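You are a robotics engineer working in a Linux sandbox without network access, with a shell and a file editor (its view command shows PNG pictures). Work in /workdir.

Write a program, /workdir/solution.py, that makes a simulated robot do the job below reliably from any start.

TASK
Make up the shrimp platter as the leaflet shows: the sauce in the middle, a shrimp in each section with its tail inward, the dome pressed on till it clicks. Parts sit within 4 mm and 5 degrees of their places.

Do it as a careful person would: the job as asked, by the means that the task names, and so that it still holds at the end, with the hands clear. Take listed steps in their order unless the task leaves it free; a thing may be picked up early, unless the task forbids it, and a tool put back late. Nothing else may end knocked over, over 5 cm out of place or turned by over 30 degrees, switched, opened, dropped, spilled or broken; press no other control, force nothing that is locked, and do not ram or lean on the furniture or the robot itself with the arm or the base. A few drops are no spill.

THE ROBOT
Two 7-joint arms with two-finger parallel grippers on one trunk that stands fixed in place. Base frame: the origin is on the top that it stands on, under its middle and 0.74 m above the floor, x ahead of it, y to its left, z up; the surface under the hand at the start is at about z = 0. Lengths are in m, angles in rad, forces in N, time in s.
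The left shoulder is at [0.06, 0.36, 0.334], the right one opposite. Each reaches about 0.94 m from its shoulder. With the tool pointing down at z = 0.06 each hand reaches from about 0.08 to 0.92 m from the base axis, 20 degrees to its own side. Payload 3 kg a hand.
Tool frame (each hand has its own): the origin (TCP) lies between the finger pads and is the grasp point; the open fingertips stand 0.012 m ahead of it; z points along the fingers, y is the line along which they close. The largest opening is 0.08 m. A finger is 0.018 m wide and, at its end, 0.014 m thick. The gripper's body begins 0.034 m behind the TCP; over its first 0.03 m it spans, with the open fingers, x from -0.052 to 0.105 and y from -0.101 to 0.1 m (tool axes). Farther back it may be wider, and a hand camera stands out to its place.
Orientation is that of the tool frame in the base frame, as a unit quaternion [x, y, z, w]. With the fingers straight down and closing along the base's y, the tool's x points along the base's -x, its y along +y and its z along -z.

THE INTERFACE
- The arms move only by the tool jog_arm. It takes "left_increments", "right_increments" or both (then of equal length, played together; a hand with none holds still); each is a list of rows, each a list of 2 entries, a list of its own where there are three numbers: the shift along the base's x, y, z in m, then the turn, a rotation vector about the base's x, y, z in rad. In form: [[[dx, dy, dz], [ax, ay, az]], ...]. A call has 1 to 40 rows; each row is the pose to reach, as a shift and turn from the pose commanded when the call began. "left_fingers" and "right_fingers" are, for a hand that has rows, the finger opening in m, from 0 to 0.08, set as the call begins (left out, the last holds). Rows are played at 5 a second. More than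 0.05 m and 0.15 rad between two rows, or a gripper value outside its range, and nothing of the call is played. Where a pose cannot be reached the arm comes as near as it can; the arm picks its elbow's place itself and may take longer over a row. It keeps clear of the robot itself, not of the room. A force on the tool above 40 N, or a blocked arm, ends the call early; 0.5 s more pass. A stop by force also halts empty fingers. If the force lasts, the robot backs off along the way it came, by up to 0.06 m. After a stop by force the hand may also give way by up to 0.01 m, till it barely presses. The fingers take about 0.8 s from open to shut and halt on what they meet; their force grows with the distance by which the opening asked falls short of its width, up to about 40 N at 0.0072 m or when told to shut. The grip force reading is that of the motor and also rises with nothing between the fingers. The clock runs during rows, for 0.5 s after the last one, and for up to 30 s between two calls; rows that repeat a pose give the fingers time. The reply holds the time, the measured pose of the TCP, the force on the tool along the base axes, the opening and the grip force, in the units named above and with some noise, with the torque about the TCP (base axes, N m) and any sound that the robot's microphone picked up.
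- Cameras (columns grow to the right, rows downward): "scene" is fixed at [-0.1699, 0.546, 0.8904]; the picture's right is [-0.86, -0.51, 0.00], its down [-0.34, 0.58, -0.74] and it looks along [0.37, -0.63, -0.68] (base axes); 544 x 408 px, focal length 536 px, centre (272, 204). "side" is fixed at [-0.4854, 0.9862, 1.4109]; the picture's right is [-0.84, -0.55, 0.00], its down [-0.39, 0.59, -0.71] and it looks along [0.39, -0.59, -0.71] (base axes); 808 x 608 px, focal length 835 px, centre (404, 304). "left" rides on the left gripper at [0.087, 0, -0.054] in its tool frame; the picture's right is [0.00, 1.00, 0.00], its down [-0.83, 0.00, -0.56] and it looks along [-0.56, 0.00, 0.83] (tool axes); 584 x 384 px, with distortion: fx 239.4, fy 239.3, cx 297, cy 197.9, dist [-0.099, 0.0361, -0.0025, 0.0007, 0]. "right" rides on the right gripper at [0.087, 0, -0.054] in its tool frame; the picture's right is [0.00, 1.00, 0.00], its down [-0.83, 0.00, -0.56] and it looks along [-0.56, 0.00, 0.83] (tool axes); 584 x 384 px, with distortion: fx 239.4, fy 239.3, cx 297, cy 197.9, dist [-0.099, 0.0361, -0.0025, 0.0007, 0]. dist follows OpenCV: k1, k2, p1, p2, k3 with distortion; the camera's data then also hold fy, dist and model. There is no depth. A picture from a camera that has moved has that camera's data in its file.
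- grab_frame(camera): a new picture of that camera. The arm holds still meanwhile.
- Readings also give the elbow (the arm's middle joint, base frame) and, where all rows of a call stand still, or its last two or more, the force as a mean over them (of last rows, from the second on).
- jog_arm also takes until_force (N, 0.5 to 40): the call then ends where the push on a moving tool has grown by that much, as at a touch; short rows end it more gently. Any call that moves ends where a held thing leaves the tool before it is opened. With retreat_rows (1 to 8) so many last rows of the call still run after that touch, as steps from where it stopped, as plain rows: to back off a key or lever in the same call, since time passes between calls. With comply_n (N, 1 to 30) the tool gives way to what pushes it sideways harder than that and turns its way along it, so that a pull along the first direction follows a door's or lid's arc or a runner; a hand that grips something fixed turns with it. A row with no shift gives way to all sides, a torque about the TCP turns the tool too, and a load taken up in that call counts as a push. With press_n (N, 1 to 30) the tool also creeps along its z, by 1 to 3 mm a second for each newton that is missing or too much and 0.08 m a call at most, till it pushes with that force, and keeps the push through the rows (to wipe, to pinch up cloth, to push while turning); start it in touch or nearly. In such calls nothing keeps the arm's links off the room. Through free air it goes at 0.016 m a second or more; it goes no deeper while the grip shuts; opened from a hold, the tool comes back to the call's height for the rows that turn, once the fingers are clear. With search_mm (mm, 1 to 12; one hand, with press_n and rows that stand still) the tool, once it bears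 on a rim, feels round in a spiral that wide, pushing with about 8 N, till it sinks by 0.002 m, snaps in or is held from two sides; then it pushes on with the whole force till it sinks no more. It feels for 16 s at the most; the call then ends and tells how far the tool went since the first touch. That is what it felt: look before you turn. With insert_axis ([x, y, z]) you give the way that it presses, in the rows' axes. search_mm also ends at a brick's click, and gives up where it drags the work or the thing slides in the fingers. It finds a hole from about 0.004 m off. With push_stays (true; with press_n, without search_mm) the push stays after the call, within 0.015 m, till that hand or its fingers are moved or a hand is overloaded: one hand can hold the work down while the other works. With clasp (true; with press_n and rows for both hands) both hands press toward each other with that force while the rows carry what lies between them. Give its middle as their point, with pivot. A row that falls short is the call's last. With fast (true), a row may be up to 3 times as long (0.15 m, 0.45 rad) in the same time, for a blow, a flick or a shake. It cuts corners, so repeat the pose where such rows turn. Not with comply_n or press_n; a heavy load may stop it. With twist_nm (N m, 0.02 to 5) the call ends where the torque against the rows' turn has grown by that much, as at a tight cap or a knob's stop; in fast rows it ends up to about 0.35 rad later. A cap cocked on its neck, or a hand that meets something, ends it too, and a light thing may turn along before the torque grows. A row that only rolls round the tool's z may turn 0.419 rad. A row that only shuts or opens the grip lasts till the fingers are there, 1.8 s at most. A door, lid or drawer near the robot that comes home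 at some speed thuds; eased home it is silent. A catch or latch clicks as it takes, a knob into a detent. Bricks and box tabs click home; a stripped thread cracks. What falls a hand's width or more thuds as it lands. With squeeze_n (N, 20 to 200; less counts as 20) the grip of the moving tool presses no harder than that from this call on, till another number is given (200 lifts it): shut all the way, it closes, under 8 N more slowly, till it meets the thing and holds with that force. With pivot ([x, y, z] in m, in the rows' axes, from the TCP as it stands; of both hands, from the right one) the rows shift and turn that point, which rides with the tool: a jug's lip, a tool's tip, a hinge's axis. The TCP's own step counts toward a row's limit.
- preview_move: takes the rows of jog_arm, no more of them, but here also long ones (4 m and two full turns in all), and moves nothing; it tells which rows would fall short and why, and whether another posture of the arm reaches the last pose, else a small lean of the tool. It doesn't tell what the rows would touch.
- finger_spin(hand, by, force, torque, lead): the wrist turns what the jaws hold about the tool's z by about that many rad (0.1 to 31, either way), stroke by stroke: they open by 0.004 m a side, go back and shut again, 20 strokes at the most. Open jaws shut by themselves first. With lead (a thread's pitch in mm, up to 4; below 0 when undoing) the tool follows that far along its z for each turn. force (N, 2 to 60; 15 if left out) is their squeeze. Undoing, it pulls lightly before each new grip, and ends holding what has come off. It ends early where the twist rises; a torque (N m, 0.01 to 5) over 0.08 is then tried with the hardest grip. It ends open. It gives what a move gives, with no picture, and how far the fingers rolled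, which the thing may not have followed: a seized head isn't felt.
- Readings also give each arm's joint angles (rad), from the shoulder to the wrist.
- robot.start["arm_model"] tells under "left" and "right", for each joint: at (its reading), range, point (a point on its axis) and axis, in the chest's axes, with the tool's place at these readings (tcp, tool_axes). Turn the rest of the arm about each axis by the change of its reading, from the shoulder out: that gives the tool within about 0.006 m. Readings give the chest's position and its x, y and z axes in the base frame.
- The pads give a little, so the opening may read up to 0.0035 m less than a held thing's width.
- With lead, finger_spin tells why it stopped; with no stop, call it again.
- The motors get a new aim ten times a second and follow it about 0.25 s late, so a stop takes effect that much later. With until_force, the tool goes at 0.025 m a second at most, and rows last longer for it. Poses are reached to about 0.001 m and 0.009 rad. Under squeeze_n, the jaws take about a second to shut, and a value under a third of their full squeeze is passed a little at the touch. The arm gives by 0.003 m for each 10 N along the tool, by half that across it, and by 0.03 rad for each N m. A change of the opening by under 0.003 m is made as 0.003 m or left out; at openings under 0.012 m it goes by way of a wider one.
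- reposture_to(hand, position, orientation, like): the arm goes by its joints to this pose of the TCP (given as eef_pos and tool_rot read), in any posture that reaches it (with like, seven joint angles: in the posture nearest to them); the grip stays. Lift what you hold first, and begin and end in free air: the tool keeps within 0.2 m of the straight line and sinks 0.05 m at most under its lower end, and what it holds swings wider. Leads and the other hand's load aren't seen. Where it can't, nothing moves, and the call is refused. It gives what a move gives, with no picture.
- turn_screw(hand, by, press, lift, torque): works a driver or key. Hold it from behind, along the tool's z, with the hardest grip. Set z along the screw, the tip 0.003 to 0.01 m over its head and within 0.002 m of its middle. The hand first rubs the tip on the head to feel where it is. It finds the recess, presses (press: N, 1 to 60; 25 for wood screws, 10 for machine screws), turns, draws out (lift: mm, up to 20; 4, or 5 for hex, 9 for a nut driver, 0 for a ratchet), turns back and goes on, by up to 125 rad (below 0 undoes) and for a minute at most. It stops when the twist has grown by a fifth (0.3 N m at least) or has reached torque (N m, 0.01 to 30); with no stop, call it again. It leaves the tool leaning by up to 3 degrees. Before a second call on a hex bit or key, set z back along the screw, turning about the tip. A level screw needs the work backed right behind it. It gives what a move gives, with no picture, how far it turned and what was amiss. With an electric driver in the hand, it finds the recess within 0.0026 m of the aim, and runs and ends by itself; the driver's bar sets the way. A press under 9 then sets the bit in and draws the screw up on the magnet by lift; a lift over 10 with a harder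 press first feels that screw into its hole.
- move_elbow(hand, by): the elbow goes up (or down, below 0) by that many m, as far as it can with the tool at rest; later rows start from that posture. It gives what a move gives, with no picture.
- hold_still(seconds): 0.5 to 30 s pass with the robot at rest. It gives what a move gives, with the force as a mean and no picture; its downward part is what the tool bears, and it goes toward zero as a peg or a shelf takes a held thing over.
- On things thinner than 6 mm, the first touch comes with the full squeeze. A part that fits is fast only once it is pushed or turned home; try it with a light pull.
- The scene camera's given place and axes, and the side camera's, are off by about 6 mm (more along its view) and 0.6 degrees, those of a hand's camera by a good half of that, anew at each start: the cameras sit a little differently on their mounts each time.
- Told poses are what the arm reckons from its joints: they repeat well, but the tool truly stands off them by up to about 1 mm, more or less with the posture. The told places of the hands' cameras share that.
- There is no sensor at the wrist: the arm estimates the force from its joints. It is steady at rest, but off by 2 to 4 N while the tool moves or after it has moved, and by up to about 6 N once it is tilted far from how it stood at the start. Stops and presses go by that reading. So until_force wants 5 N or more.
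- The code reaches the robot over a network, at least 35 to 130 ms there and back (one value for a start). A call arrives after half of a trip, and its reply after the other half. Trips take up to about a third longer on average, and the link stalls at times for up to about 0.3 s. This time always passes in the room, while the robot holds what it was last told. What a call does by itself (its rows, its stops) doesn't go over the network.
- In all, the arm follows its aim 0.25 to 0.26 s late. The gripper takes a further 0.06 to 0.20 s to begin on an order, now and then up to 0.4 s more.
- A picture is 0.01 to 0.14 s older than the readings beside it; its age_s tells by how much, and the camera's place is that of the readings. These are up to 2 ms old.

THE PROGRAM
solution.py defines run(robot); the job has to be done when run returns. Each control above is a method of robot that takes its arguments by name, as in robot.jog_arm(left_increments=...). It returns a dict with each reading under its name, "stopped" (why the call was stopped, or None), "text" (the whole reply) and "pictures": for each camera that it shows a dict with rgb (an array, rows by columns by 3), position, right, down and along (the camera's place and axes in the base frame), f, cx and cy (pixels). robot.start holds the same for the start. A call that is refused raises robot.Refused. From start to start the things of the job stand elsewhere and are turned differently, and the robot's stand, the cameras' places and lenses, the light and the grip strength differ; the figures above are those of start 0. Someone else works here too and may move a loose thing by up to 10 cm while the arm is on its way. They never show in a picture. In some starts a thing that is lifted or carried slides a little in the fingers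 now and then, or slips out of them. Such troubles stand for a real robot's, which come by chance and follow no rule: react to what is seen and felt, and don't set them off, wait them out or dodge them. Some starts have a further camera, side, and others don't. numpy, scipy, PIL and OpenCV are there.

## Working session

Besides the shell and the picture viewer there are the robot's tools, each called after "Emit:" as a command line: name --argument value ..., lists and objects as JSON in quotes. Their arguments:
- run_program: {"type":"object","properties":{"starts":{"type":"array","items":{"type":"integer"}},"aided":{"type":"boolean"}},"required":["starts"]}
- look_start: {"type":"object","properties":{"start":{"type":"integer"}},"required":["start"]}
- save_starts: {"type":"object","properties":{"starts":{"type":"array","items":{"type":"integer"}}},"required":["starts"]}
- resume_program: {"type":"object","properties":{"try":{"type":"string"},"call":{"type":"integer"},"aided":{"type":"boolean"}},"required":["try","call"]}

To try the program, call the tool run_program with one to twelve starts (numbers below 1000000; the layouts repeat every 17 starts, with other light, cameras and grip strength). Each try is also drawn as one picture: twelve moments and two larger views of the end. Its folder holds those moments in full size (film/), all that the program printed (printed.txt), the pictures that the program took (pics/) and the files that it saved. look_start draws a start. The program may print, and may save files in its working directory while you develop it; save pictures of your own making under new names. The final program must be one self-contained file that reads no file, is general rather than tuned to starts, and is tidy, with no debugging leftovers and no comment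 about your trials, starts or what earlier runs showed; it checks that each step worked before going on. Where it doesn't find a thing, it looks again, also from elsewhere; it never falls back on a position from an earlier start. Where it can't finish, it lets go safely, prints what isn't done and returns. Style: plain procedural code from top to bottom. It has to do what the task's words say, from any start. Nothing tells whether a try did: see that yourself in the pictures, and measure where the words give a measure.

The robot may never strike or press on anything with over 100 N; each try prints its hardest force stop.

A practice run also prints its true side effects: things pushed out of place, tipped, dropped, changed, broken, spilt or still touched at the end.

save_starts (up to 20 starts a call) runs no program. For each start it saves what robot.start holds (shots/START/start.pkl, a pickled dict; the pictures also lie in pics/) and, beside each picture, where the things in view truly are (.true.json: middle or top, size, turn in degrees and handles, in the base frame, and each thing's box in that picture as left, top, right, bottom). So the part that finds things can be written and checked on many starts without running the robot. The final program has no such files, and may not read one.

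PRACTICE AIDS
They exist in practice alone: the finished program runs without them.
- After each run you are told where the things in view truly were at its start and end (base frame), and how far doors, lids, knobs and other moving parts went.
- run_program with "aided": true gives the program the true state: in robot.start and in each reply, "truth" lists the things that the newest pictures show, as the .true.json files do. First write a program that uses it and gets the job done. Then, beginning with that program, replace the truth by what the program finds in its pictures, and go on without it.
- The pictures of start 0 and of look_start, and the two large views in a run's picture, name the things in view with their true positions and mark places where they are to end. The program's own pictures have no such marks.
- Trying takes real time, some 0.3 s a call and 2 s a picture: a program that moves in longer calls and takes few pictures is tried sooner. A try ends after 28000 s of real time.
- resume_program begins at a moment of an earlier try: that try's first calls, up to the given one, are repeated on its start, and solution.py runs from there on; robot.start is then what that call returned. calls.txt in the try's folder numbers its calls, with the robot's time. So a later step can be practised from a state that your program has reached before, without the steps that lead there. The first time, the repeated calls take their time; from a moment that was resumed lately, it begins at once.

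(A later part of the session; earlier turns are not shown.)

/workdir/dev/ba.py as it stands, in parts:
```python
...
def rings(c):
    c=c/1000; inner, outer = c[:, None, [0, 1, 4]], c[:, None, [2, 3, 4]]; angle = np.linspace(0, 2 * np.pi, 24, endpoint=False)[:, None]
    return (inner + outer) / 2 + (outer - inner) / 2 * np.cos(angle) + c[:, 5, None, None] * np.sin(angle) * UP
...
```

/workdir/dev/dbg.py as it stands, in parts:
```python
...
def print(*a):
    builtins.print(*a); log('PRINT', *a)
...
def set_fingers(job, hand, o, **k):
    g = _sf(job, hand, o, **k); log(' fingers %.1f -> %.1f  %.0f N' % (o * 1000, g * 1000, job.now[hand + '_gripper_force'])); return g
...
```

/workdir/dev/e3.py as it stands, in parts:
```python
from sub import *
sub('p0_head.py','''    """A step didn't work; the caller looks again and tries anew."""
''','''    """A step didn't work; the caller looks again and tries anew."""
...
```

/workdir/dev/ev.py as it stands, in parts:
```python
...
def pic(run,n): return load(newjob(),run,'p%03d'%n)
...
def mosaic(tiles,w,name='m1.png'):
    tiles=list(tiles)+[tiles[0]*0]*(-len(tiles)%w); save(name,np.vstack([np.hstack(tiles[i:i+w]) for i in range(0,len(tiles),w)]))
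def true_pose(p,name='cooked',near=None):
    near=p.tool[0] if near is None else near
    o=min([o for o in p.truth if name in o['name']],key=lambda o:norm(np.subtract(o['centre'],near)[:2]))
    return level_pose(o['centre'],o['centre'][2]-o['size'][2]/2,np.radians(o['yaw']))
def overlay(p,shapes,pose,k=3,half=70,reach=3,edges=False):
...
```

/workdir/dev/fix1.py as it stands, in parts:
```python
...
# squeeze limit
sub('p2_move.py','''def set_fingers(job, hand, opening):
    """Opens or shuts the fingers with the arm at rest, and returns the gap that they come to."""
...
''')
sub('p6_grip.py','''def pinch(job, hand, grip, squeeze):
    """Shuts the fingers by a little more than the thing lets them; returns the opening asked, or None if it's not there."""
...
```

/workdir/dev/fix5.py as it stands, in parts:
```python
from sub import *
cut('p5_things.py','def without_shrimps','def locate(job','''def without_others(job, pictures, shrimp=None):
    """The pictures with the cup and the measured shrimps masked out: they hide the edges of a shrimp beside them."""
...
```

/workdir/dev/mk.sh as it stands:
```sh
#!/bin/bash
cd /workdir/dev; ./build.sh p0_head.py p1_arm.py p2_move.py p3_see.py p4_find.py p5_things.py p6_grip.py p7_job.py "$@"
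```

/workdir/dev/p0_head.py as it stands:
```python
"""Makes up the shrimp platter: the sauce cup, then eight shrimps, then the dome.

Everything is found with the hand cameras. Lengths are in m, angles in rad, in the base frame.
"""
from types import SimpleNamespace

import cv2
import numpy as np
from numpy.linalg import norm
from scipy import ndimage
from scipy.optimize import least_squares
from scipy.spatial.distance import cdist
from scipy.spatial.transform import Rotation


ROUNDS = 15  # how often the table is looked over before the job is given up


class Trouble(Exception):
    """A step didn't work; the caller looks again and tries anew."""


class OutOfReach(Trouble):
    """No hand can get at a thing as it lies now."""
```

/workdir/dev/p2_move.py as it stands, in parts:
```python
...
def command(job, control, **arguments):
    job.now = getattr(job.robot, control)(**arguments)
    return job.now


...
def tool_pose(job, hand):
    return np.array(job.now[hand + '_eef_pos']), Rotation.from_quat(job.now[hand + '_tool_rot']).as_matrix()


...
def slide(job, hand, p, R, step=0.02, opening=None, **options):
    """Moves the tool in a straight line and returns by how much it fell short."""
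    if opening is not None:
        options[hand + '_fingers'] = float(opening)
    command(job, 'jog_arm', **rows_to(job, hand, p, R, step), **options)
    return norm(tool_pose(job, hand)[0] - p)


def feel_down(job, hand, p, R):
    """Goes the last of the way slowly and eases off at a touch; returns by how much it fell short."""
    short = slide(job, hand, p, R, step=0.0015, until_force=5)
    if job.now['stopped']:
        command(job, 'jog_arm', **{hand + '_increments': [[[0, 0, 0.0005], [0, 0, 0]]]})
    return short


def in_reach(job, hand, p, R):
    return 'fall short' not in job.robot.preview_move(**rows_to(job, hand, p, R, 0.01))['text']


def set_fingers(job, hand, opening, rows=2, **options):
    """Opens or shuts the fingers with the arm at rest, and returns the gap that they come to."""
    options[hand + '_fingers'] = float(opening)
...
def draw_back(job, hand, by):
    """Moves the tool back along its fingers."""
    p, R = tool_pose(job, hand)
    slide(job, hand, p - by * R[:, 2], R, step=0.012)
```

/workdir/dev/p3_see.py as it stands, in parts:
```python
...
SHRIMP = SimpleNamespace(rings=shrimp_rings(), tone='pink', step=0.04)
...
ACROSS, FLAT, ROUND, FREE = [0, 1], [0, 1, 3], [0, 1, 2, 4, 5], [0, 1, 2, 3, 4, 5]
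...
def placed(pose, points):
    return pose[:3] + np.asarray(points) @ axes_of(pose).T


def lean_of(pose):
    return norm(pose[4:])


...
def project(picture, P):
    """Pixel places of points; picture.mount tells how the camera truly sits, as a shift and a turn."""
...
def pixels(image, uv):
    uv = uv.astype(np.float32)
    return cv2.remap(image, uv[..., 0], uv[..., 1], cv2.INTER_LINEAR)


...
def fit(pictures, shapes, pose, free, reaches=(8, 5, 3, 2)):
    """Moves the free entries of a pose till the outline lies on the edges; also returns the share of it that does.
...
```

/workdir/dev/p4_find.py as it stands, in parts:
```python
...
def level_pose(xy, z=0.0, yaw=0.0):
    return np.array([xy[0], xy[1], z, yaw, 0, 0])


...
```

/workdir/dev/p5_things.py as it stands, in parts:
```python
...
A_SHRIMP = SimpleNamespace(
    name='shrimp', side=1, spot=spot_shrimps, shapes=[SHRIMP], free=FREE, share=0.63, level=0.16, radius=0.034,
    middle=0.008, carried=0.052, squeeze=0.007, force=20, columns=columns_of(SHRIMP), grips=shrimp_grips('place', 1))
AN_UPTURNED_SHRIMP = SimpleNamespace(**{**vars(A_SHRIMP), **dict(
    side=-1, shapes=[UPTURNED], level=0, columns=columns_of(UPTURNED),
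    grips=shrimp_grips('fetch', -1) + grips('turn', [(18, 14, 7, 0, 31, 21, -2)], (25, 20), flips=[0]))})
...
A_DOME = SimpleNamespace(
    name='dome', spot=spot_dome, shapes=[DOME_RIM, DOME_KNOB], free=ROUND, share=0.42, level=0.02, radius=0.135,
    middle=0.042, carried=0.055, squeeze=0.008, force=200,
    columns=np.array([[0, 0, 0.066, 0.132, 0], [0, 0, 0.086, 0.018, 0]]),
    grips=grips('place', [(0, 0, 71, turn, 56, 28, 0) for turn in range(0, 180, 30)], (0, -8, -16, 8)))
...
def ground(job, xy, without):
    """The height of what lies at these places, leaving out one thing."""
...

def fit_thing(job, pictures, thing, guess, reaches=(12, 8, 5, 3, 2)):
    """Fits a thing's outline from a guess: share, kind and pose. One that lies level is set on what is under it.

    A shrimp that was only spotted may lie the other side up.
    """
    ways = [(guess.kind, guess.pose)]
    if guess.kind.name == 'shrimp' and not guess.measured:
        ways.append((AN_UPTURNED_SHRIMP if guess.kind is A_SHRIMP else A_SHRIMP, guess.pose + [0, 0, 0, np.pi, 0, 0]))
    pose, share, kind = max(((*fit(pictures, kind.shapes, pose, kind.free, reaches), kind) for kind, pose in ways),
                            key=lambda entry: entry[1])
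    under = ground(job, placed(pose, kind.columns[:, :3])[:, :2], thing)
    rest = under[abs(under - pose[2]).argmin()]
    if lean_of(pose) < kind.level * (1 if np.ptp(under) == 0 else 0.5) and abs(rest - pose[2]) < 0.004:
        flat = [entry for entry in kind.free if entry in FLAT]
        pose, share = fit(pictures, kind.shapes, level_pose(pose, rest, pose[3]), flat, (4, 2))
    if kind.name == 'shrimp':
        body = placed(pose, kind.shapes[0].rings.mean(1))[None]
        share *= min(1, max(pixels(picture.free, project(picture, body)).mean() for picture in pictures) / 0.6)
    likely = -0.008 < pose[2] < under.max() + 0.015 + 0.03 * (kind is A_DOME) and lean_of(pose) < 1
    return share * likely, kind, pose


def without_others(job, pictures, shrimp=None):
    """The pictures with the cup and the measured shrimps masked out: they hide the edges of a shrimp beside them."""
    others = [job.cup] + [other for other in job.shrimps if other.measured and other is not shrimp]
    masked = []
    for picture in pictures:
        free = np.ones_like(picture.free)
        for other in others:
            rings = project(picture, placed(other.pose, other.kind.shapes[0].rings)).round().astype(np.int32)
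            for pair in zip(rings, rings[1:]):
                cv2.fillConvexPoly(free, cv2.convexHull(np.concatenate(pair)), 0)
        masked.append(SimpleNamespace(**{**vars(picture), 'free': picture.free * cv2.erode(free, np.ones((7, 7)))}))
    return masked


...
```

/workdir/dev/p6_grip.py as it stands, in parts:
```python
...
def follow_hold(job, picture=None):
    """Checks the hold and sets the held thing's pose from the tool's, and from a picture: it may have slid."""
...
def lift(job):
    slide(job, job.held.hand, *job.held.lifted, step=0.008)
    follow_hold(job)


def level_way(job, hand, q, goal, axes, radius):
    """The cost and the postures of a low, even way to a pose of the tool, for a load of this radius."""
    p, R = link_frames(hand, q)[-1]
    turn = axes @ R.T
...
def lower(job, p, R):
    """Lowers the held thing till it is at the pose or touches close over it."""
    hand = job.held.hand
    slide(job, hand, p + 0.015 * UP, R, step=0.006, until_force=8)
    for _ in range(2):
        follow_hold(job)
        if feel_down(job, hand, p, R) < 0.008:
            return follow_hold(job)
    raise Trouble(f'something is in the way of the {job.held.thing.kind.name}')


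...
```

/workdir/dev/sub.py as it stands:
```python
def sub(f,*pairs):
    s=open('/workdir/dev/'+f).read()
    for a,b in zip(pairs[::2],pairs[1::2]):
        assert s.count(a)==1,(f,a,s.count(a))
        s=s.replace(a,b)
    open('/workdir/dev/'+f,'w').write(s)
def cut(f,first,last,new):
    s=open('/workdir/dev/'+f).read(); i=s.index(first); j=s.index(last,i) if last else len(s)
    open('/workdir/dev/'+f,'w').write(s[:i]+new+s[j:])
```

```bash
cd /workdir/dev && cat > t1.py <<'E'
from ev import *
T=[]
for n,near in ((19,(0.427,0.169,0)),(47,(0.28,0.11,0))):
    a=pic('040_start210',n); job=a.job; t=true_pose(a,near=near); t[2]=0.007
    T.append(overlay(a,[SHRIMP],t,edges=True))
    for reaches in ((12,8,5,3,2),(6,4,3,2)):
      for free in (FREE,FLAT):
        p,s=fit([a],[SHRIMP],t+[0,0,0.003*(free is FREE),0,0,0],free,reaches); print(n,reaches,len(free),'%.2f'%s,(p-t)[:3]*1000,np.degrees((p-t)[3:]))
    T.append(cv2.resize(np.dstack([np.clip(a.pink*600+80,0,255).astype(np.uint8)]*3)[50:384,125:459],(420,420)))
mosaic(T,4)
E
python t1.py;  sed -n '/^def find_edges(/,/^def /p;/^def read_picture(/,/^def /p' p3_see.py
```

```text
19 (12, 8, 5, 3, 2) 6 0.59 [-2.9 -1.5 10.5] [  0.7   1.4 -33.6]
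19 (12, 8, 5, 3, 2) 3 0.63 [-2.  -1.2  0. ] [0.1 0.  0. ]
19 (6, 4, 3, 2) 6 0.61 [-1.1 -2.7  5.9] [ -3.7 -17.2 -22.2]
19 (6, 4, 3, 2) 3 0.64 [-2.  -1.1  0. ] [0.1 0.  0. ]
47 (12, 8, 5, 3, 2) 6 0.75 [ 3.6  4.3 -9.1] [-0.3 -1.1 -4.4]
47 (12, 8, 5, 3, 2) 3 0.71 [-0.1  0.3  0. ] [1.3 0.  0. ]
47 (6, 4, 3, 2) 6 0.70 [ 2.2  2.9 -5.7] [-0.1 -0.1 -2.2]
47 (6, 4, 3, 2) 3 0.71 [-0.   0.3  0. ] [1.2 0.  0. ]
def read_picture(job, hand, shot):
    """A picture with its tones against the table's wood, and a mask of the part that the hand doesn't hide."""
    rgb = cv2.GaussianBlur(shot['rgb'].astype(np.float32), (0, 0), 0.7)
    log = np.log(rgb + 6)
    if hand not in job.wood:
        yellow = (log[..., 0] - log[..., 2])[:260]
        job.wood[hand] = np.median(log[:260][yellow > np.percentile(yellow, 65)], 0)
    red, green, blue = np.moveaxis(log - job.wood[hand], 2, 0)
    red += np.clip((rgb[..., 0] - 235) / 15, 0, 1) * np.maximum(green - red, 0)  # red is the first to burn out
    picture = SimpleNamespace(
        mount=job.mount[hand], position=np.array(shot['position']),
        axes=Rotation.from_matrix(np.c_[shot['right'], shot['down'], shot['along']]).as_matrix(),
        focal=np.array([shot['f'], shot.get('fy', shot['f'])]), centre=np.array([shot['cx'], shot['cy']]) - 0.5,
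        dist=shot.get('dist', np.zeros(5)), rgb=rgb, white=log.min(2) - job.wood[hand].min(), blue=blue - red,
        pink=red - 1.5 * green + 0.5 * blue, free=np.zeros(rgb.shape[:2], np.float32))
    picture.free[3:-3, 3:-3] = 1
    p, R = tool_pose(job, hand)
    half = job.now[hand + '_finger_gap'] / 2
    parts = [[[x, s * (half + y), z] for x in (-0.013, 0.013)
              for y, z in ((-0.004, 0.015), (0.017, 0.015), (-0.004, -0.034), (0.04, -0.034))] for s in (-1, 1)]
    parts += [[[x, y, z] for x in (-0.02, 0.03) for y in (edge, edge + 0.04) for z in (-0.032, -0.06)]
              for edge in (-0.08, -0.04, 0, 0.04)]
    for part in parts:
        corners = project(picture, p + np.array(part) @ R.T)
        cv2.fillConvexPoly(picture.free, cv2.convexHull(corners.round().astype(np.int32)), 0)
    return picture


def take_picture(job, hand):
def find_edges(picture, shape, pose, reach):
    """For each point of the outline: the edge within reach pixels across it, and whether that edge is clear."""
    points, uv, normals = outline(picture, shape, pose)
    if not len(points):
        return points, uv, normals, np.zeros(0, bool)
    across = np.arange(-reach - 4, reach + 4.01, 0.25)
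    lines = uv[:, None] + across[:, None] * normals[:, None]
    tone = pixels(getattr(picture, shape.tone), lines)
    if shape.tone == 'pink':
        tone = np.minimum(tone, np.percentile(tone[:, :8], 60))
    step = ndimage.correlate1d(tone, np.r_[np.ones(10), 0, -np.ones(10)] / 10, axis=1)[:, 12:-12]
    rough = across[12:-12][(step * np.exp(-0.2 * (across[12:-12] / reach) ** 2)).argmax(1)]
    colour = pixels(picture.rgb, lines)
    if shape.tone == 'pink':
        colour -= 0.8 * colour.mean(2, keepdims=True)
    slope = norm(colour[:, 4:] - colour[:, :-4], axis=2) * np.exp(-0.5 * ((across[2:-2] - rough[:, None]) / 1.7) ** 2)
    fine = across[2:-2][slope.argmax(1)]
    return points, uv + fine[:, None] * normals, normals, step.max(1) > shape.step


def misses(picture, pose, edges):
```

View /workdir/dev/m1.png

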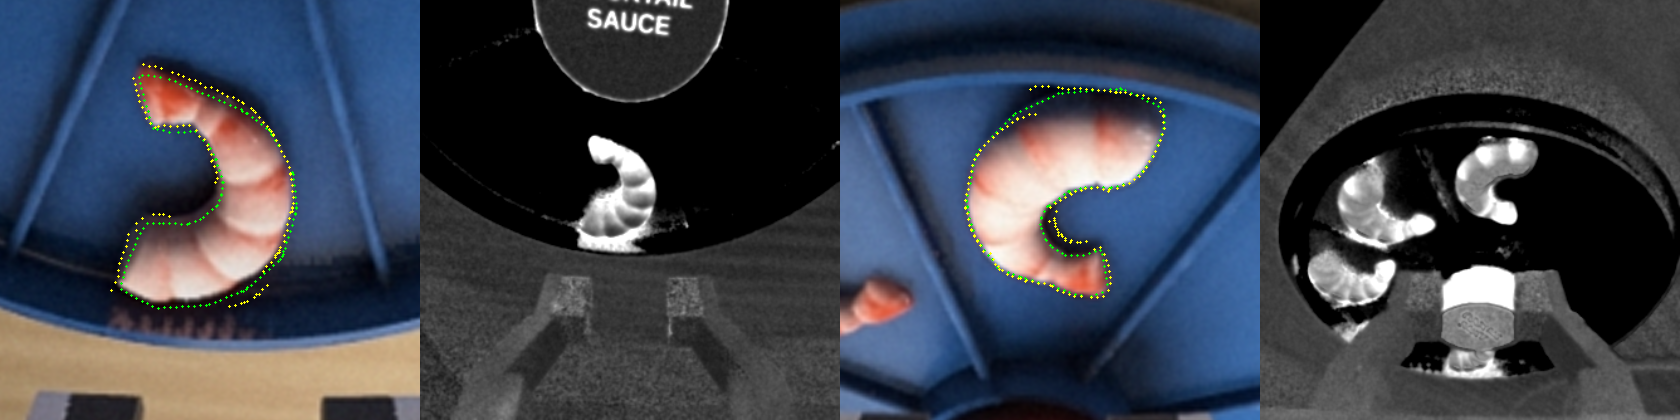

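```bash
cd /workdir/dev && cat > /tmp/e.py <<'E'
import sys; sys.path.insert(0,'/workdir/dev')
from sub import *
cut('p5_things.py','def fit_thing','def without_others','''def ground_under(job, thing, kind, pose):
    return ground(job, placed(pose, kind.columns[:, :3])[:, :2], thing)


def fit_thing(job, pictures, thing, guess, reaches=(12, 8, 5, 3, 2)):
    """Fits a thing's outline from a guess: share, kind and pose. One that lies level is set on what is under it.

    A shrimp that was only spotted may lie the other side up.
    """
    ways = [(guess.kind, guess.pose)]
    if guess.kind.name == 'shrimp' and not guess.measured:
        ways.append((AN_UPTURNED_SHRIMP if guess.kind is A_SHRIMP else A_SHRIMP, guess.pose + [0, 0, 0, np.pi, 0, 0]))
    pose, share, kind, start = max(((*fit(pictures, kind.shapes, start, kind.free, reaches), kind, start)
                                    for kind, start in ways), key=lambda entry: entry[1])
    flat, under = [entry for entry in kind.free if entry in FLAT], ground_under(job, thing, kind, pose)
    rest = under[abs(under - pose[2]).argmin()]
    if lean_of(pose) < kind.level * (1 if np.ptp(under) == 0 else 0.5) and abs(rest - pose[2]) < 0.004:
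        pose, share = fit(pictures, kind.shapes, level_pose(pose, rest, pose[3]), flat, (4, 2))
    elif kind is A_SHRIMP and share < 0.8:
        level, level_share = fit(pictures, kind.shapes, level_pose(start, under.min(), start[3]), flat, reaches)
        if level_share > share - 0.07 and (ground_under(job, thing, kind, level) == under.min()).all():
            pose, share = level, level_share
    if kind.name == 'shrimp':
        body = placed(pose, kind.shapes[0].rings.mean(1))[None]
        share *= min(1, max(pixels(picture.free, project(picture, body)).mean() for picture in pictures) / 0.6)
    likely = -0.005 < pose[2] - under.min() * (kind is not A_DOME) < np.ptp(under) + 0.015 + 0.075 * (kind is A_DOME)
    return share * (likely and lean_of(pose) < 1), kind, pose


''')
sub('p2_move.py','''    """Goes the last of the way slowly and eases off at a touch; returns by how much it fell short."""
    short = slide(job, hand, p, R, step=0.0015, until_force=5)
    if job.now['stopped']:
        command(job, 'jog_arm', **{hand + '_increments': [[[0, 0, 0.0005], [0, 0, 0]]]})
    return short
''','''    """Goes the last of the way slowly and eases off at a touch; returns by how much it fell short.

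    The force reading jumps at times, so an early touch is felt for a second time.
    """
    for _ in range(2):
        short = slide(job, hand, p, R, step=0.0015, until_force=5)
        stopped = job.now['stopped']
        if stopped:
            command(job, 'jog_arm', **{hand + '_increments': [[[0, 0, 0.0005], [0, 0, 0]]]})
        if short < 0.0025 or not stopped:
            break
    return short
''')
sub('p6_grip.py','''    for _ in range(2):
        follow_hold(job)
        if feel_down(job, hand, p, R) < 0.008:
            return follow_hold(job)
    raise Trouble(f'something is in the way of the {job.held.thing.kind.name}')
''','''    follow_hold(job)
    short = feel_down(job, hand, p, R)
    follow_hold(job)
    if short > 0.008:
        raise Trouble(f'something is in the way of the {job.held.thing.kind.name}')
''')
sub('p0_head.py','ROUNDS = 15','ROUNDS = 20')
E
python /tmp/e.py; grep -n "likely" p5_things.py; grep -h "locate" ../runs/0[34]*/log.txt | grep -o "(0\.[0-9]* -*0\.[0-9]* -0\.00[2-9][0-9] .*" | cut -c1-120 | head -20
```

```text
142:    likely = -0.005 < pose[2] - under.min() * (kind is not A_DOME) < np.ptp(under) + 0.015 + 0.075 * (kind is A_DOME)
143:    return share * (likely and lean_of(pose) < 1), kind, pose
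(0.2826 0.1144 -0.0021 y-137.2 l4.4) moved 14.0 share 0.75 err [ 3.   4.5 -9.1] yaw -0.2 tilt 0 REL [-5.5 -0.7] -0.2
```

```bash
cd /workdir/dev && cat > /tmp/e.py <<'E'
import sys; sys.path.insert(0,'/workdir/dev')
from sub import *
cut('p5_things.py','    likely = -0.005','def without_others','''    likely = -0.008 < pose[2] < under.max() + 0.015 + 0.03 * (kind is A_DOME) and lean_of(pose) < 1
    return share * likely, kind, pose


''')
E
python /tmp/e.py; ./mk.sh dbg.py; python sv.py 040_start210 040_start206 | cut -c1-120; cat p1_arm.py | sed -n '/^def strain/,$p'; sed -n '/^def circles/,/^def /p;/^def outline/,/^def /p;/^def axes_of/,/^def /p;/^def placed/,/^def /p;/^def look_from/,$p' p3_see.py; grep -n "def pointing_down" -A4 p1_arm.py
```

```text
040_start210 6 8 of 8 s0 s0 s0 s0 s1 s1 s1 s1 t13
040_start210 26 8 of 8 M1 s0 s0 s0 s1 s0 s0 s1 t14
040_start210 74 8 of 8 M1 M1 M1 M0 M1 M1 M1 M2 t19
040_start206 6 8 of 8 s2 s2 s1 s1 s2 s1 s2 s2 t13
040_start206 60 8 of 8 M0 M1 M1 M0 M0 M0 s2 s2 t16
def strain(job, hand, Q):
    """The cost of postures: it grows near a joint's end and near anything the arm could meet."""
    P = ball_places(hand, Q)
    robot = robot_gap(hand, P)
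    room = (np.minimum(room_gap(job, P), P[..., 2] + IS_FINGER) - BALLS[:, 3]).min(1)
    slack = np.minimum(Q - LIMITS[:, 0], LIMITS[:, 1] - Q).min(1)
    cost = 1.0 * abs(Q[:, 4]) + 0.15 * abs(Q[:, 2]) + 0.1 * abs(Q[:, 0]) + 1.0 * (Q[:, 1] > 1.3)
    for gap, comfortable in ((robot, 0.04), (robot, 0.012), (room, 0.03), (slack, 0.2)):
        cost += 4 * np.clip(1 - gap / comfortable, 0, None) ** 2
    return np.where((robot > 0.001) & (room > 0.004) & (slack > 0.03), cost, np.inf)


def easiest_posture(job, hand, p, R, near=None):
    """The cost and the joint angles of the easiest posture for a pose; the cost is inf if there is none."""
    Q = postures(hand, p, R)
    if near is not None:
        Q = Q[abs(Q - near).max(1) < 0.8]
    if not len(Q):
        return np.inf, None
    Q = Q[::max(1, len(Q) // 40)]
    cost = strain(job, hand, Q) + (0 if near is None else 2 * norm(Q - near, axis=1))
    return cost.min(), Q[cost.argmin()] if cost.min() < np.inf else None


def approach_posture(job, hand, p, R, back):
    """The same for a pose that is come to in a straight line; the posture is that of the line's start."""
    cost, q = easiest_posture(job, hand, p, R)
    if cost < np.inf:
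        more, q = easiest_posture(job, hand, p + back, R, q)
        cost += 0.3 * more
    return cost, q


def circles(*rings):
    """Level rings, one for each (radius, height)."""
    angle = np.linspace(0, 2 * np.pi, 72, endpoint=False)
    return np.array([np.c_[r * np.cos(angle), r * np.sin(angle), np.full(72, z)] for r, z in rings])


def shrimp_rings():
def axes_of(pose):
    return Rotation.from_rotvec([pose[4], pose[5], 0]).as_matrix() @ about('z', pose[3])


def placed(pose, points):
def placed(pose, points):
    return pose[:3] + np.asarray(points) @ axes_of(pose).T


def lean_of(pose):
def look_from(job, hand, camera, yaw, pitch):
    """A list with a picture from this place of the camera; it is empty if the arm can't get there."""
    R = pointing_down(yaw, pitch)
    cost, q = easiest_posture(job, hand, camera - R @ CAMERA_ON_TOOL, R)
    if cost > 6:
        return []
    travel(job, hand, q)
    if job.now[hand + '_finger_gap'] < 0.07:
        set_fingers(job, hand, 0.08)
    return [take_picture(job, hand)]


def project(picture, P):
    """Pixel places of points; picture.mount tells how the camera truly sits, as a shift and a turn."""
    local = (P - picture.position) @ picture.axes - picture.mount[:3]
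    local = local @ Rotation.from_rotvec(picture.mount[3:]).as_matrix()
    xy = local[..., :2] / np.maximum(local[..., 2:], 0.01)
    x, y = xy[..., 0], xy[..., 1]
    k1, k2, p1, p2, k3 = picture.dist
    r2 = np.minimum(x * x + y * y, 4)
    gain = 1 + r2 * (k1 + r2 * (k2 + r2 * k3))
    bent = np.stack([x * gain + 2 * p1 * x * y + p2 * (r2 + 2 * x * x),
                     y * gain + 2 * p2 * x * y + p1 * (r2 + 2 * y * y)], -1)
    return np.clip(picture.centre + picture.focal * bent, -3000, 3000)


def pixels(image, uv):
    uv = uv.astype(np.float32)
    return cv2.remap(image, uv[..., 0], uv[..., 1], cv2.INTER_LINEAR)


def outline(picture, shape, pose):
def outline(picture, shape, pose):
    """Points of a shape that lie on its outline in the picture, with their pixel places and outward normals."""
    """Points of a shape that lie on its outline in the picture, with their pixel places and outward normals."""
    count = shape.rings.shape[1]
    count = shape.rings.shape[1]
    points = shape.rings.reshape(-1, 3)
    points = shape.rings.reshape(-1, 3)
    uv = project(picture, placed(pose, points))
    uv = project(picture, placed(pose, points))
    hulls = [first + cv2.convexHull(uv[first:first + 2 * count].astype(np.float32), returnPoints=False)[:, 0]
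    hulls = [first + cv2.convexHull(uv[first:first + 2 * count].astype(np.float32), returnPoints=False)[:, 0]
             for first in range(0, len(points) - count, count)]
             for first in range(0, len(points) - count, count)]
    found = []
    found = []
    for hull in hulls:
    for hull in hulls:
        after = np.roll(hull, -1)
        after = np.roll(hull, -1)
        sides = uv[after] - uv[hull]
        sides = uv[after] - uv[hull]
        length = norm(sides, axis=1) + 1e-9
        length = norm(sides, axis=1) + 1e-9
        along = np.r_[0, np.cumsum(length)]
        along = np.r_[0, np.cumsum(length)]
        marks = np.arange(1e-6, along[-1], 2.0)
        marks = np.arange(1e-6, along[-1], 2.0)
        k = np.searchsorted(along, marks) - 1
        k = np.searchsorted(along, marks) - 1
        part = ((marks - along[k]) / length[k])[:, None]
        part = ((marks - along[k]) / length[k])[:, None]
        found.append(np.c_[points[hull[k]] * (1 - part) + points[after[k]] * part,
        found.append(np.c_[points[hull[k]] * (1 - part) + points[after[k]] * part,
                           uv[hull[k]] + sides[k] * part, sides[k, ::-1] * [1, -1] / length[k, None]])
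                           uv[hull[k]] + sides[k] * part, sides[k, ::-1] * [1, -1] / length[k, None]])
    found = np.concatenate(found)
    found = np.concatenate(found)
    found = found[pixels(picture.free, found[None, :, 3:5])[0] > 0.99]
    found = found[pixels(picture.free, found[None, :, 3:5])[0] > 0.99]
    for hull in hulls:
    for hull in hulls:
        normals = (np.roll(uv[hull], -1, 0) - uv[hull])[:, ::-1] * [1, -1]
        normals = (np.roll(uv[hull], -1, 0) - uv[hull])[:, ::-1] * [1, -1]
        found = found[((found[:, 3:5] + 0.3 * found[:, 5:]) @ normals.T > (uv[hull] * normals).sum(1)).any(1)]
        found = found[((found[:, 3:5] + 0.3 * found[:, 5:]) @ normals.T > (uv[hull] * normals).sum(1)).any(1)]
    found = found[::1 + len(found) // 300]
    found = found[::1 + len(found) // 300]
    return found[:, :3], found[:, 3:5], found[:, 5:]
    return found[:, :3], found[:, 3:5], found[:, 5:]




def find_edges(picture, shape, pose, reach):
def find_edges(picture, shape, pose, reach):
    """For each point of the outline: the edge within reach pixels across it, and whether that edge is clear."""
    points, uv, normals = outline(picture, shape, pose)
    if not len(points):
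        return points, uv, normals, np.zeros(0, bool)
    across = np.arange(-reach - 4, reach + 4.01, 0.25)
    lines = uv[:, None] + across[:, None] * normals[:, None]
    tone = pixels(getattr(picture, shape.tone), lines)
    if shape.tone == 'pink':
        tone = np.minimum(tone, np.percentile(tone[:, :8], 60))
    step = ndimage.correlate1d(tone, np.r_[np.ones(10), 0, -np.ones(10)] / 10, axis=1)[:, 12:-12]
    rough = across[12:-12][(step * np.exp(-0.2 * (across[12:-12] / reach) ** 2)).argmax(1)]
    colour = pixels(picture.rgb, lines)
    if shape.tone == 'pink':
        colour -= 0.8 * colour.mean(2, keepdims=True)
    slope = norm(colour[:, 4:] - colour[:, :-4], axis=2) * np.exp(-0.5 * ((across[2:-2] - rough[:, None]) / 1.7) ** 2)
    fine = across[2:-2][slope.argmax(1)]
    return points, uv + fine[:, None] * normals, normals, step.max(1) > shape.step


def misses(picture, pose, edges):
    points, uv, normals, clear = edges
    return ((project(picture, placed(pose, points)) - uv) * normals).sum(1)[clear]


def softened(errors, scale):
    """Errors that count less and less as they grow beyond a scale."""
    return np.sign(errors) * scale * np.sqrt(np.log1p((errors / scale) ** 2))


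def fit(pictures, shapes, pose, free, reaches=(8, 5, 3, 2)):
    """Moves the free entries of a pose till the outline lies on the edges; also returns the share of it that does.

    Blur and shadows make a shrimp look thicker or thinner all round; that swell is found along with its pose.
    """
    pose, swell = np.array(pose, float), 0.0
    pairs = [(picture, shape) for picture in pictures for shape in shapes]
    unit = np.array([0.001, 0.001, 0.001, 0.04, 0.04, 0.04])[free]
    stiffness = np.r_[np.full(len(free), 0.2), 1 if shapes[0].tone == 'pink' else 100]
    for reach in reaches:
        edges = [find_edges(picture, shape, pose, reach) for picture, shape in pairs]
        if sum(edge[3].sum() for edge in edges) < 20:
            return pose, 0.0

        def errors(change):
            trial = pose.copy()
            trial[free] += change[:-1] * unit
            off = np.concatenate([misses(pair[0], trial, edge) for pair, edge in zip(pairs, edges)]) + change[-1]
            return np.r_[softened(off, 0.25 * reach), stiffness * change]
        change = least_squares(errors, np.zeros(len(free) + 1), max_nfev=12).x
        pose[free] += change[:-1] * unit
        swell = change[-1]
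    edges = [find_edges(picture, shape, pose, 4) for picture, shape in pairs]
    near = sum((abs(misses(pair[0], pose, edge) + swell) < 1.1).sum() for pair, edge in zip(pairs, edges))
    return pose, near / max(sum(len(edge[0]) for edge in edges), 40)


53:def pointing_down(yaw, pitch=0.0, roll=0.0):
54-    """The tool's axes with the fingers down; a pitch above 0 swings them away from the camera."""
55-    return about('z', yaw) @ about('y', np.pi - pitch) @ about('x', roll)
56-
57-
```

Emit:
run_program --starts '[313,314,317,318,320,321]' --aided true

```text
start 313: the program ran to its end; ended at 977 s after 649 calls; force stops 0; side effects: none; picture: runs/041_start313/film.png
truly, at the start (base frame, m): blue shrimp platter middle [0.323, 0.133, 0.012], turned -91.0 degrees; cocktail sauce cup middle [0.44, -0.128, 0.026], turned 96.0 degrees; cooked shrimp middle [0.252, -0.144, 0.016], turned -146.0 degrees; cooked shrimp middle [0.052, -0.107, 0.008], turned 101.0 degrees; cooked shrimp middle [0.038, -0.233, 0.008], turned -14.0 degrees; cooked shrimp middle [0.297, -0.058, 0.016], turned -141.0 degrees; cooked shrimp middle [0.356, -0.167, 0.016], turned -108.0 degrees; cooked shrimp middle [0.345, -0.245, 0.016], turned -150.0 degrees; cooked shrimp middle [0.419, -0.329, 0.008], turned -37.0 degrees; cooked shrimp middle [0.453, -0.206, 0.014], turned -99.0 degrees; clear platter dome middle [0.413, 0.483, 0.042], turned -135.0 degrees; shrimp platter leaflet middle [0.59, -0.249, 0.133], turned -89.0 degrees; chicken piece middle [0.317, -0.36, 0.02], turned -97.0 degrees; chicken piece middle [0.317, -0.421, 0.02], turned -71.0 degrees; blue cutting board middle [0.308, -0.16, 0.004], turned -90.0 degrees; celery piece middle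 [0.256, -0.36, 0.017], turned -75.0 degrees
truly, at the end (base frame, m): blue shrimp platter middle [0.323, 0.133, 0.012], turned -91.0 degrees; cocktail sauce cup middle [0.321, 0.133, 0.025], turned -84.0 degrees; cooked shrimp middle [0.408, 0.134, 0.015], turned 2.0 degrees; cooked shrimp middle [0.32, 0.219, 0.015], turned 89.0 degrees; cooked shrimp middle [0.26, 0.193, 0.015], turned 135.0 degrees; cooked shrimp middle [0.383, 0.195, 0.015], turned 45.0 degrees; cooked shrimp middle [0.323, 0.048, 0.015], turned -92.0 degrees; cooked shrimp middle [0.384, 0.073, 0.015], turned -46.0 degrees; cooked shrimp middle [0.236, 0.132, 0.015], turned 180.0 degrees; cooked shrimp middle [0.26, 0.072, 0.015], turned -134.0 degrees; clear platter dome middle [0.323, 0.133, 0.056], turned -134.0 degrees; blue cutting board middle [0.308, -0.16, 0.004], turned -90.0 degrees
no free way for the arm; looking again
no free way for the arm; looking again
The shrimp platter is made up and its dome has clicked home.
VERDICT  cup 2.0 z25 1.8/3/0 2.6/0/0 1.7/1/0 1.0/1/0 1.8/-1/0 1.2/0/0 0.6/1/0 2.1/2/0 dome 0.0 z56
calls 649 pics 100 time 977 cpu 96

start 314: the program ran to its end; ended at 732 s after 495 calls; force stops 0; side effects: none; picture: runs/041_start314/film.png
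truly, at the start (base frame, m): blue shrimp platter middle [0.344, 0.277, 0.012], turned -91.0 degrees; cocktail sauce cup middle [0.448, 0.073, 0.026], turned -90.0 degrees; cooked shrimp middle [0.35, -0.046, 0.016], turned -94.0 degrees; cooked shrimp middle [0.505, -0.094, 0.014], turned -1.0 degrees; cooked shrimp middle [0.086, 0.098, 0.008], turned -3.0 degrees; cooked shrimp middle [0.36, 0.075, 0.016], turned -30.0 degrees; cooked shrimp middle [0.166, -0.104, 0.008], turned -138.0 degrees; cooked shrimp middle [0.344, -0.121, 0.016], turned 56.0 degrees; cooked shrimp middle [0.438, -0.013, 0.016], turned -117.0 degrees; cooked shrimp middle [0.473, -0.218, 0.008], turned -96.0 degrees; clear platter dome middle [0.279, 0.595, 0.042], turned 92.0 degrees; shrimp platter leaflet middle [0.642, -0.115, 0.133], turned -90.0 degrees; blue cutting board middle [0.358, -0.01, 0.004], turned -90.0 degrees; chicken piece middle [0.367, -0.21, 0.02], turned -97.0 degrees; celery piece middle [0.306, -0.21, 0.017], turned -75.0 degrees; chicken piece middle [0.367, -0.271, 0.02], turned -70.0 degrees
truly, at the end (base frame, m): blue shrimp platter middle [0.344, 0.277, 0.012], turned -91.0 degrees; cocktail sauce cup middle [0.346, 0.275, 0.025], turned -180.0 degrees; cooked shrimp middle [0.432, 0.277, 0.015], turned 1.0 degrees; cooked shrimp middle [0.344, 0.364, 0.015], turned 87.0 degrees; cooked shrimp middle [0.281, 0.338, 0.015], turned 134.0 degrees; cooked shrimp middle [0.284, 0.213, 0.015], turned -138.0 degrees; cooked shrimp middle [0.345, 0.191, 0.015], turned -91.0 degrees; cooked shrimp middle [0.405, 0.338, 0.015], turned 43.0 degrees; cooked shrimp middle [0.405, 0.215, 0.015], turned -43.0 degrees; cooked shrimp middle [0.258, 0.276, 0.015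], turned 177.0 degrees; clear platter dome middle [0.344, 0.277, 0.056], turned 91.0 degrees; blue cutting board middle [0.358, -0.01, 0.004], turned -90.0 degrees
The shrimp platter is made up and its dome has clicked home.
VERDICT  cup 2.8 z25 1.4/2/0 0.6/-2/0 1.3/0/0 2.5/-2/0 0.9/0/0 0.7/-1/0 1.2/3/0 0.9/-2/0 dome 0.0 z56
calls 495 pics 77 time 732 cpu 47

start 317: the program ran to its end; ended at 799 s after 559 calls; force stops 0; side effects: none; picture: runs/041_start317/film.png
truly, at the start (base frame, m): blue shrimp platter middle [0.408, 0.282, 0.012], turned -97.0 degrees; cocktail sauce cup middle [0.49, 0.078, 0.026], turned -176.0 degrees; cooked shrimp middle [0.24, -0.085, 0.016], turned -80.0 degrees; cooked shrimp middle [0.265, 0.031, 0.016], turned -179.0 degrees; cooked shrimp middle [0.35, -0.15, 0.013], turned -1.0 degrees; cooked shrimp middle [0.38, -0.016, 0.016], turned -43.0 degrees; cooked shrimp middle [0.06, 0.173, 0.008], turned 21.0 degrees; cooked shrimp middle [0.466, -0.022, 0.016], turned 100.0 degrees; cooked shrimp middle [0.432, -0.158, 0.012], turned -103.0 degrees; cooked shrimp middle [0.502, -0.201, 0.008], turned 176.0 degrees; clear platter dome middle [0.348, 0.585, 0.042], turned 91.0 degrees; shrimp platter leaflet middle [0.647, -0.11, 0.133], turned -90.0 degrees; blue cutting board middle [0.358, -0.01, 0.004], turned -90.0 degrees; chicken piece middle [0.367, -0.21, 0.02], turned -97.0 degrees; celery piece middle [0.306, -0.21, 0.017], turned -75.0 degrees; chicken piece middle [0.367, -0.271, 0.02], turned -71.0 degrees
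truly, at the end (base frame, m): blue shrimp platter middle [0.408, 0.283, 0.012], turned -97.0 degrees; cocktail sauce cup middle [0.408, 0.283, 0.025], turned 94.0 degrees; cooked shrimp middle [0.4, 0.195, 0.015], turned -97.0 degrees; cooked shrimp middle [0.495, 0.274, 0.015], turned -8.0 degrees; cooked shrimp middle [0.416, 0.368, 0.015], turned 82.0 degrees; cooked shrimp middle [0.475, 0.337, 0.015], turned 38.0 degrees; cooked shrimp middle [0.352, 0.35, 0.015], turned 127.0 degrees; cooked shrimp middle [0.463, 0.216, 0.015], turned -54.0 degrees; cooked shrimp middle [0.322, 0.29, 0.015], turned 172.0 degrees; cooked shrimp middle [0.34, 0.228, 0.015], turned -142.0 degrees; clear platter dome middle [0.408, 0.283, 0.056], turned 91.0 degrees; blue cutting board middle [0.358, -0.01, 0.004], turned -90.0 degrees
stopped (left hand): the held thing left the tool; the commanded pose is now the measured one; looking again
The shrimp platter is made up and its dome has clicked home.
VERDICT  cup 0.0 z25 1.8/0/0 0.8/-1/0 1.4/-1/0 1.0/0/0 1.0/-1/0 0.1/-2/0 1.6/-1/0 0.9/0/0 dome 0.0 z56
calls 559 pics 84 time 799 cpu 60

start 318: the program ran to its end; ended at 865 s after 589 calls; force stops 0; side effects: none; picture: runs/041_start318/film.png
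truly, at the start (base frame, m): blue shrimp platter middle [0.255, 0.15, 0.012], turned 178.0 degrees; cocktail sauce cup middle [0.467, -0.051, 0.023], turned 25.0 degrees; cooked shrimp middle [0.343, -0.109, 0.016], turned -113.0 degrees; cooked shrimp middle [0.181, -0.038, 0.008], turned -172.0 degrees; cooked shrimp middle [0.185, -0.162, 0.008], turned -157.0 degrees; cooked shrimp middle [0.268, -0.283, 0.016], turned 91.0 degrees; cooked shrimp middle [0.451, 0.035, 0.008], turned 168.0 degrees; cooked shrimp middle [0.393, -0.308, 0.016], turned 124.0 degrees; cooked shrimp middle [0.206, -0.26, 0.012], turned 113.0 degrees; cooked shrimp middle [0.506, -0.302, 0.014], turned 103.0 degrees; clear platter dome middle [0.304, 0.449, 0.042], turned 6.0 degrees; shrimp platter leaflet middle [0.642, -0.315, 0.133], turned -90.0 degrees; blue cutting board middle [0.36, -0.191, 0.004], turned -90.0 degrees; chicken piece middle [0.367, -0.41, 0.02], turned -97.0 degrees
truly, at the end (base frame, m): blue shrimp platter middle [0.255, 0.15, 0.012], turned 178.0 degrees; cocktail sauce cup middle [0.256, 0.15, 0.025], turned -64.0 degrees; cooked shrimp middle [0.317, 0.088, 0.015], turned -47.0 degrees; cooked shrimp middle [0.169, 0.15, 0.015], turned 178.0 degrees; cooked shrimp middle [0.257, 0.236, 0.015], turned 89.0 degrees; cooked shrimp middle [0.254, 0.063, 0.015], turned -93.0 degrees; cooked shrimp middle [0.194, 0.211, 0.015], turned 131.0 degrees; cooked shrimp middle [0.343, 0.149, 0.015], turned -2.0 degrees; cooked shrimp middle [0.318, 0.21, 0.015], turned 41.0 degrees; cooked shrimp middle [0.193, 0.088, 0.015], turned -138.0 degrees; clear platter dome middle [0.255, 0.15, 0.056], turned 5.0 degrees; blue cutting board middle [0.36, -0.191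, 0.004], turned -90.0 degrees
truly, parts that move: third window sash turns from 0 (shut) to 80 (open) degrees: 0 at the start, 0 to 0 on the way, 0 at the end
the shrimp has slipped out of the fingers; looking again
The shrimp platter is made up and its dome has clicked home.
VERDICT  cup 1.0 z25 1.4/0/0 1.3/0/0 1.2/1/0 0.3/-1/0 1.1/-2/0 1.3/0/0 1.1/-2/0 1.4/-1/0 dome 0.0 z56
calls 589 pics 87 time 865 cpu 73

start 320: the program ran to its end; ended at 605 s after 414 calls; force stops 0; side effects: none; picture: runs/041_start320/film.png
truly, at the start (base frame, m): blue shrimp platter middle [0.347, 0.181, 0.012], turned -91.0 degrees; cocktail sauce cup middle [0.27, -0.14, 0.026], turned -135.0 degrees; cooked shrimp middle [0.216, -0.03, 0.012], turned 172.0 degrees; cooked shrimp middle [0.463, -0.193, 0.016], turned 71.0 degrees; cooked shrimp middle [0.079, -0.201, 0.008], turned -131.0 degrees; cooked shrimp middle [0.441, -0.028, 0.016], turned -3.0 degrees; cooked shrimp middle [0.389, -0.146, 0.016], turned 13.0 degrees; cooked shrimp middle [0.358, -0.245, 0.014], turned -59.0 degrees; cooked shrimp middle [0.594, 0.145, 0.008], turned -124.0 degrees; cooked shrimp middle [0.475, -0.307, 0.008], turned -4.0 degrees; clear platter dome middle [0.425, 0.538, 0.042], turned 41.0 degrees; shrimp platter leaflet middle [0.642, -0.215, 0.133], turned -90.0 degrees; blue cutting board middle [0.383, -0.107, 0.004], turned -87.0 degrees; chicken piece middle [0.367, -0.31, 0.02], turned -97.0 degrees; chicken piece middle [0.367, -0.371, 0.02], turned -71.0 degrees; celery piece middle [0.306, -0.31, 0.017], turned -75.0 degrees
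truly, at the end (base frame, m): blue shrimp platter middle [0.347, 0.181, 0.012], turned -91.0 degrees; cocktail sauce cup middle [0.347, 0.181, 0.025], turned 134.0 degrees; cooked shrimp middle [0.406, 0.243, 0.015], turned 44.0 degrees; cooked shrimp middle [0.345, 0.267, 0.015], turned 88.0 degrees; cooked shrimp middle [0.286, 0.118, 0.015], turned -137.0 degrees; cooked shrimp middle [0.41, 0.12, 0.015], turned -47.0 degrees; cooked shrimp middle [0.434, 0.182, 0.015], turned -2.0 degrees; cooked shrimp middle [0.348, 0.094, 0.015], turned -94.0 degrees; cooked shrimp middle [0.284, 0.24, 0.015], turned 134.0 degrees; cooked shrimp middle [0.259, 0.179, 0.015], turned 178.0 degrees; clear platter dome middle [0.347, 0.181, 0.056], turned 41.0 degrees; blue cutting board middle [0.383, -0.107, 0.004], turned -87.0 degrees
truly, parts that move: third window sash turns from 0 (shut) to 80 (open) degrees: 0 at the start, 0 to 0 on the way, 0 at the end
The shrimp platter is made up and its dome has clicked home.
VERDICT  cup 0.0 z25 2.0/0/0 1.7/-1/0 1.3/-1/0 1.3/-1/0 0.6/-1/0 0.6/-3/0 2.4/0/0 2.0/-1/0 dome 0.0 z56
calls 414 pics 61 time 604 cpu 39

start 321: the program ran to its end; ended at 544 s after 364 calls; force stops 0; side effects: none; picture: runs/041_start321/film.png
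truly, at the start (base frame, m): blue shrimp platter middle [0.347, 0.292, 0.012], turned -98.0 degrees; cocktail sauce cup middle [0.477, -0.097, 0.026], turned 34.0 degrees; cooked shrimp middle [0.269, 0.075, 0.016], turned -20.0 degrees; cooked shrimp middle [0.268, -0.008, 0.016], turned 20.0 degrees; cooked shrimp middle [0.216, -0.119, 0.016], turned -179.0 degrees; cooked shrimp middle [0.409, 0.091, 0.016], turned 177.0 degrees; cooked shrimp middle [0.358, -0.007, 0.016], turned 10.0 degrees; cooked shrimp middle [0.344, -0.104, 0.016], turned 12.0 degrees; cooked shrimp middle [0.485, 0.055, 0.016], turned -145.0 degrees; cooked shrimp middle [0.078, 0.107, 0.008], turned 38.0 degrees; clear platter dome middle [0.222, 0.591, 0.042], turned 89.0 degrees; shrimp platter leaflet middle [0.636, -0.108, 0.133], turned -90.0 degrees; blue cutting board middle [0.358, -0.01, 0.004], turned -90.0 degrees; chicken piece middle [0.367, -0.21, 0.02], turned -97.0 degrees; celery piece middle [0.306, -0.21, 0.017], turned -75.0 degrees; chicken piece middle [0.367, -0.271, 0.02], turned -70.0 degrees
truly, at the end (base frame, m): blue shrimp platter middle [0.347, 0.292, 0.012], turned -98.0 degrees; cocktail sauce cup middle [0.348, 0.292, 0.025], turned 124.0 degrees; cooked shrimp middle [0.338, 0.206, 0.015], turned -98.0 degrees; cooked shrimp middle [0.402, 0.224, 0.015], turned -52.0 degrees; cooked shrimp middle [0.292, 0.36, 0.015], turned 125.0 degrees; cooked shrimp middle [0.357, 0.378, 0.015], turned 81.0 degrees; cooked shrimp middle [0.434, 0.283, 0.015], turned -8.0 degrees; cooked shrimp middle [0.279, 0.239, 0.015], turned -143.0 degrees; cooked shrimp middle [0.416, 0.346, 0.015], turned 37.0 degrees; cooked shrimp middle [0.261, 0.302, 0.015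], turned 172.0 degrees; clear platter dome middle [0.347, 0.292, 0.056], turned 89.0 degrees; blue cutting board middle [0.358, -0.01, 0.004], turned -90.0 degrees
truly, parts that move: third window handle turns from 0 (shut) to 90 (open) degrees: 0 at the start, 0 to 0 on the way, 0 at the end; third window sash turns from 0 (shut) to 80 (open) degrees: 0 at the start, 0 to 0 on the way, 0 at the end
The shrimp platter is made up and its dome has clicked home.
VERDICT  cup 1.0 z25 1.1/0/0 1.2/1/0 1.2/-2/0 0.2/-1/0 1.4/0/0 0.8/0/0 1.0/0/0 0.2/0/0 dome 0.0 z56
calls 364 pics 56 time 544 cpu 40
```

```bash
cd /workdir/dev && W=175 ./lg 041_start313 200 520 "choose\|PRINT\|STOP\|SHORT\|REFUSED\|REACH\|VIAS\|way cost\|lifted" | cut -c1-165 | head -50; grep -n "PARKED" -B1 -A3 p1_arm.py | head -30
```

```text
[210] CH (0.446 -0.205 0.007 y-98.2 l37.6) left fetch [ 18. -11. 7.] op 31 dir -165 pitch 24 cost 7.0 rise 0.0 [0.8 0.9 0.2 1.3 0. 1.2 1. ]
[225] lifted gap 18.0 10 N
[239] CH (0.320 -0.100 0.008 y54.0) left place op 30 dir -85 pitch 0 cost 0.0 rise 0.0 [ 1.1 0.3 -0. 2.3 0. 0.5 -1. ]
[252] lifted gap 19.8 16 N
[269] CH (0.417 -0.328 0.000 y-36.0) right place op 30 dir 95 pitch 0 cost 0.0 rise 0.0 [ 0.1 0.1 0. 2.8 -0. 0.2 0.7]
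[284] lifted gap 19.8 14 N
[303] CH (0.321 0.220 0.007 y85.2) right place op 27 dir 95 pitch 0 follow 0.30 cost 1.5 rise 0.0 [ 1. 0.6 0.1 1.9 0. 0.7 -0.5]
[314] lifted gap 19.8 13 N
[324] CH (0.051 -0.107 0.000 y102.2) right place op 30 dir 95 pitch -8 cost 0.7 rise 0.0 [ 0.5 -0.8 1.6 3. 1.2 0.8 -1. ]
[324] PRINT no free way for the arm
[377] CH (0.319 0.220 0.007 y85.9) right place op 27 dir -85 pitch 0 follow 0.30 cost 1.5 rise 0.0 [ 0.8 0.7 0.4 1.8 -0.2 0.7 -3.5]
[394] lifted gap 19.8 16 N
[415] CH (0.051 -0.107 0.000 y102.1) right place op 30 dir 95 pitch -8 cost 0.7 rise 0.0 [ 0.5 -0.8 1.6 3. 1.2 0.9 -1. ]
[415] PRINT no free way for the arm
[467] CH (0.050 -0.107 0.000 y101.7) left place op 27 dir 95 pitch 0 follow 0.30 cost 1.5 rise 0.0 [ 0.3 0.8 1.2 2.4 -1.1 0.7 -2.1]
[481] lifted gap 19.8 18 N
[481] way cost 1.4 16
[506] CH (0.036 -0.233 0.000 y-13.2) left drag [-10. -6.5 18.5] op 0 dir 0 pitch 30 follow 0.00 cost 8.5 rise 0.0 [ 0.8 0.8 1. 2.2 1.2 -0.5 -1.6]
[518] SHORT 37.6 ["left hand out of reach, approached as far as the arm can: row 6 (row 6: the arm would meet the robot's body; short by 0.004 m and 0.0 rad)"]
[519] SHORT 30.2 ["left hand out of reach, approached as far as the arm can: row 3 (row 3: the arm would meet the robot's body; short by 0.009 m and 0.0 rad)"]
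[519] CH (0.039 -0.218 0.000 y-12.2) left drag [-11. -3. 18.5] op 0 dir -15 pitch 30 follow 0.00 cost 8.5 rise 0.0 [ 1. 0.5 0.3 2.3 -1.2 -0.2 0.4]
9-                  [0, 0, 0], [-0.088, 0, 0.107], [0, 0, 0.1]])
10:PARKED = np.array([[turn, -0.45, 0, 1.6, 0, 2.3, 0] for turn in (-0.8, -1.4, -0.2, -2.0, -2.6, 0.3)])
11-CAMERA_ON_TOOL = np.array([0.087, 0, -0.054])
12-
13-
```

```bash
cd /workdir/dev && W=120 ./lg 041_start321 300 364 "choose\|PP \[4\|PP \[5" | head; cat > inj.py <<'E'

ROUNDS = 20
DROPS = {'dome': [0.20, 0.12, 0.04, 0.015], 'sauce cup': []}
_carry = carry
def carry(job, p, R, q):
    held = job.held; name = held.thing.kind.name
    if DROPS.get(name) and norm(p[:2] - job.platter[:2]) < 0.03:
        d = DROPS[name].pop(0); here, axes = tool_pose(job, held.hand)
        away = (here - p) * [1, 1, 0]; away /= norm(away)
        _carry(job, p + d * away, R, q)
        print('INJECT drop', name, d)
        set_fingers(job, held.hand, 0.08); draw_back(job, held.hand, 0.01); set_fingers(job, held.hand, held.asked, rows=5)
        follow_hold(job)
    _carry(job, p, R, q)
E
./mk.sh dbg.py inj.py
```

```text
[330] choose dome (0.222 0.590 0.000 y0.0) left place [ 0. 0. 71.] op 56 dir 120 pitch -16 cost 1.3 rise 0.0 [-0.3 -0.3 
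```

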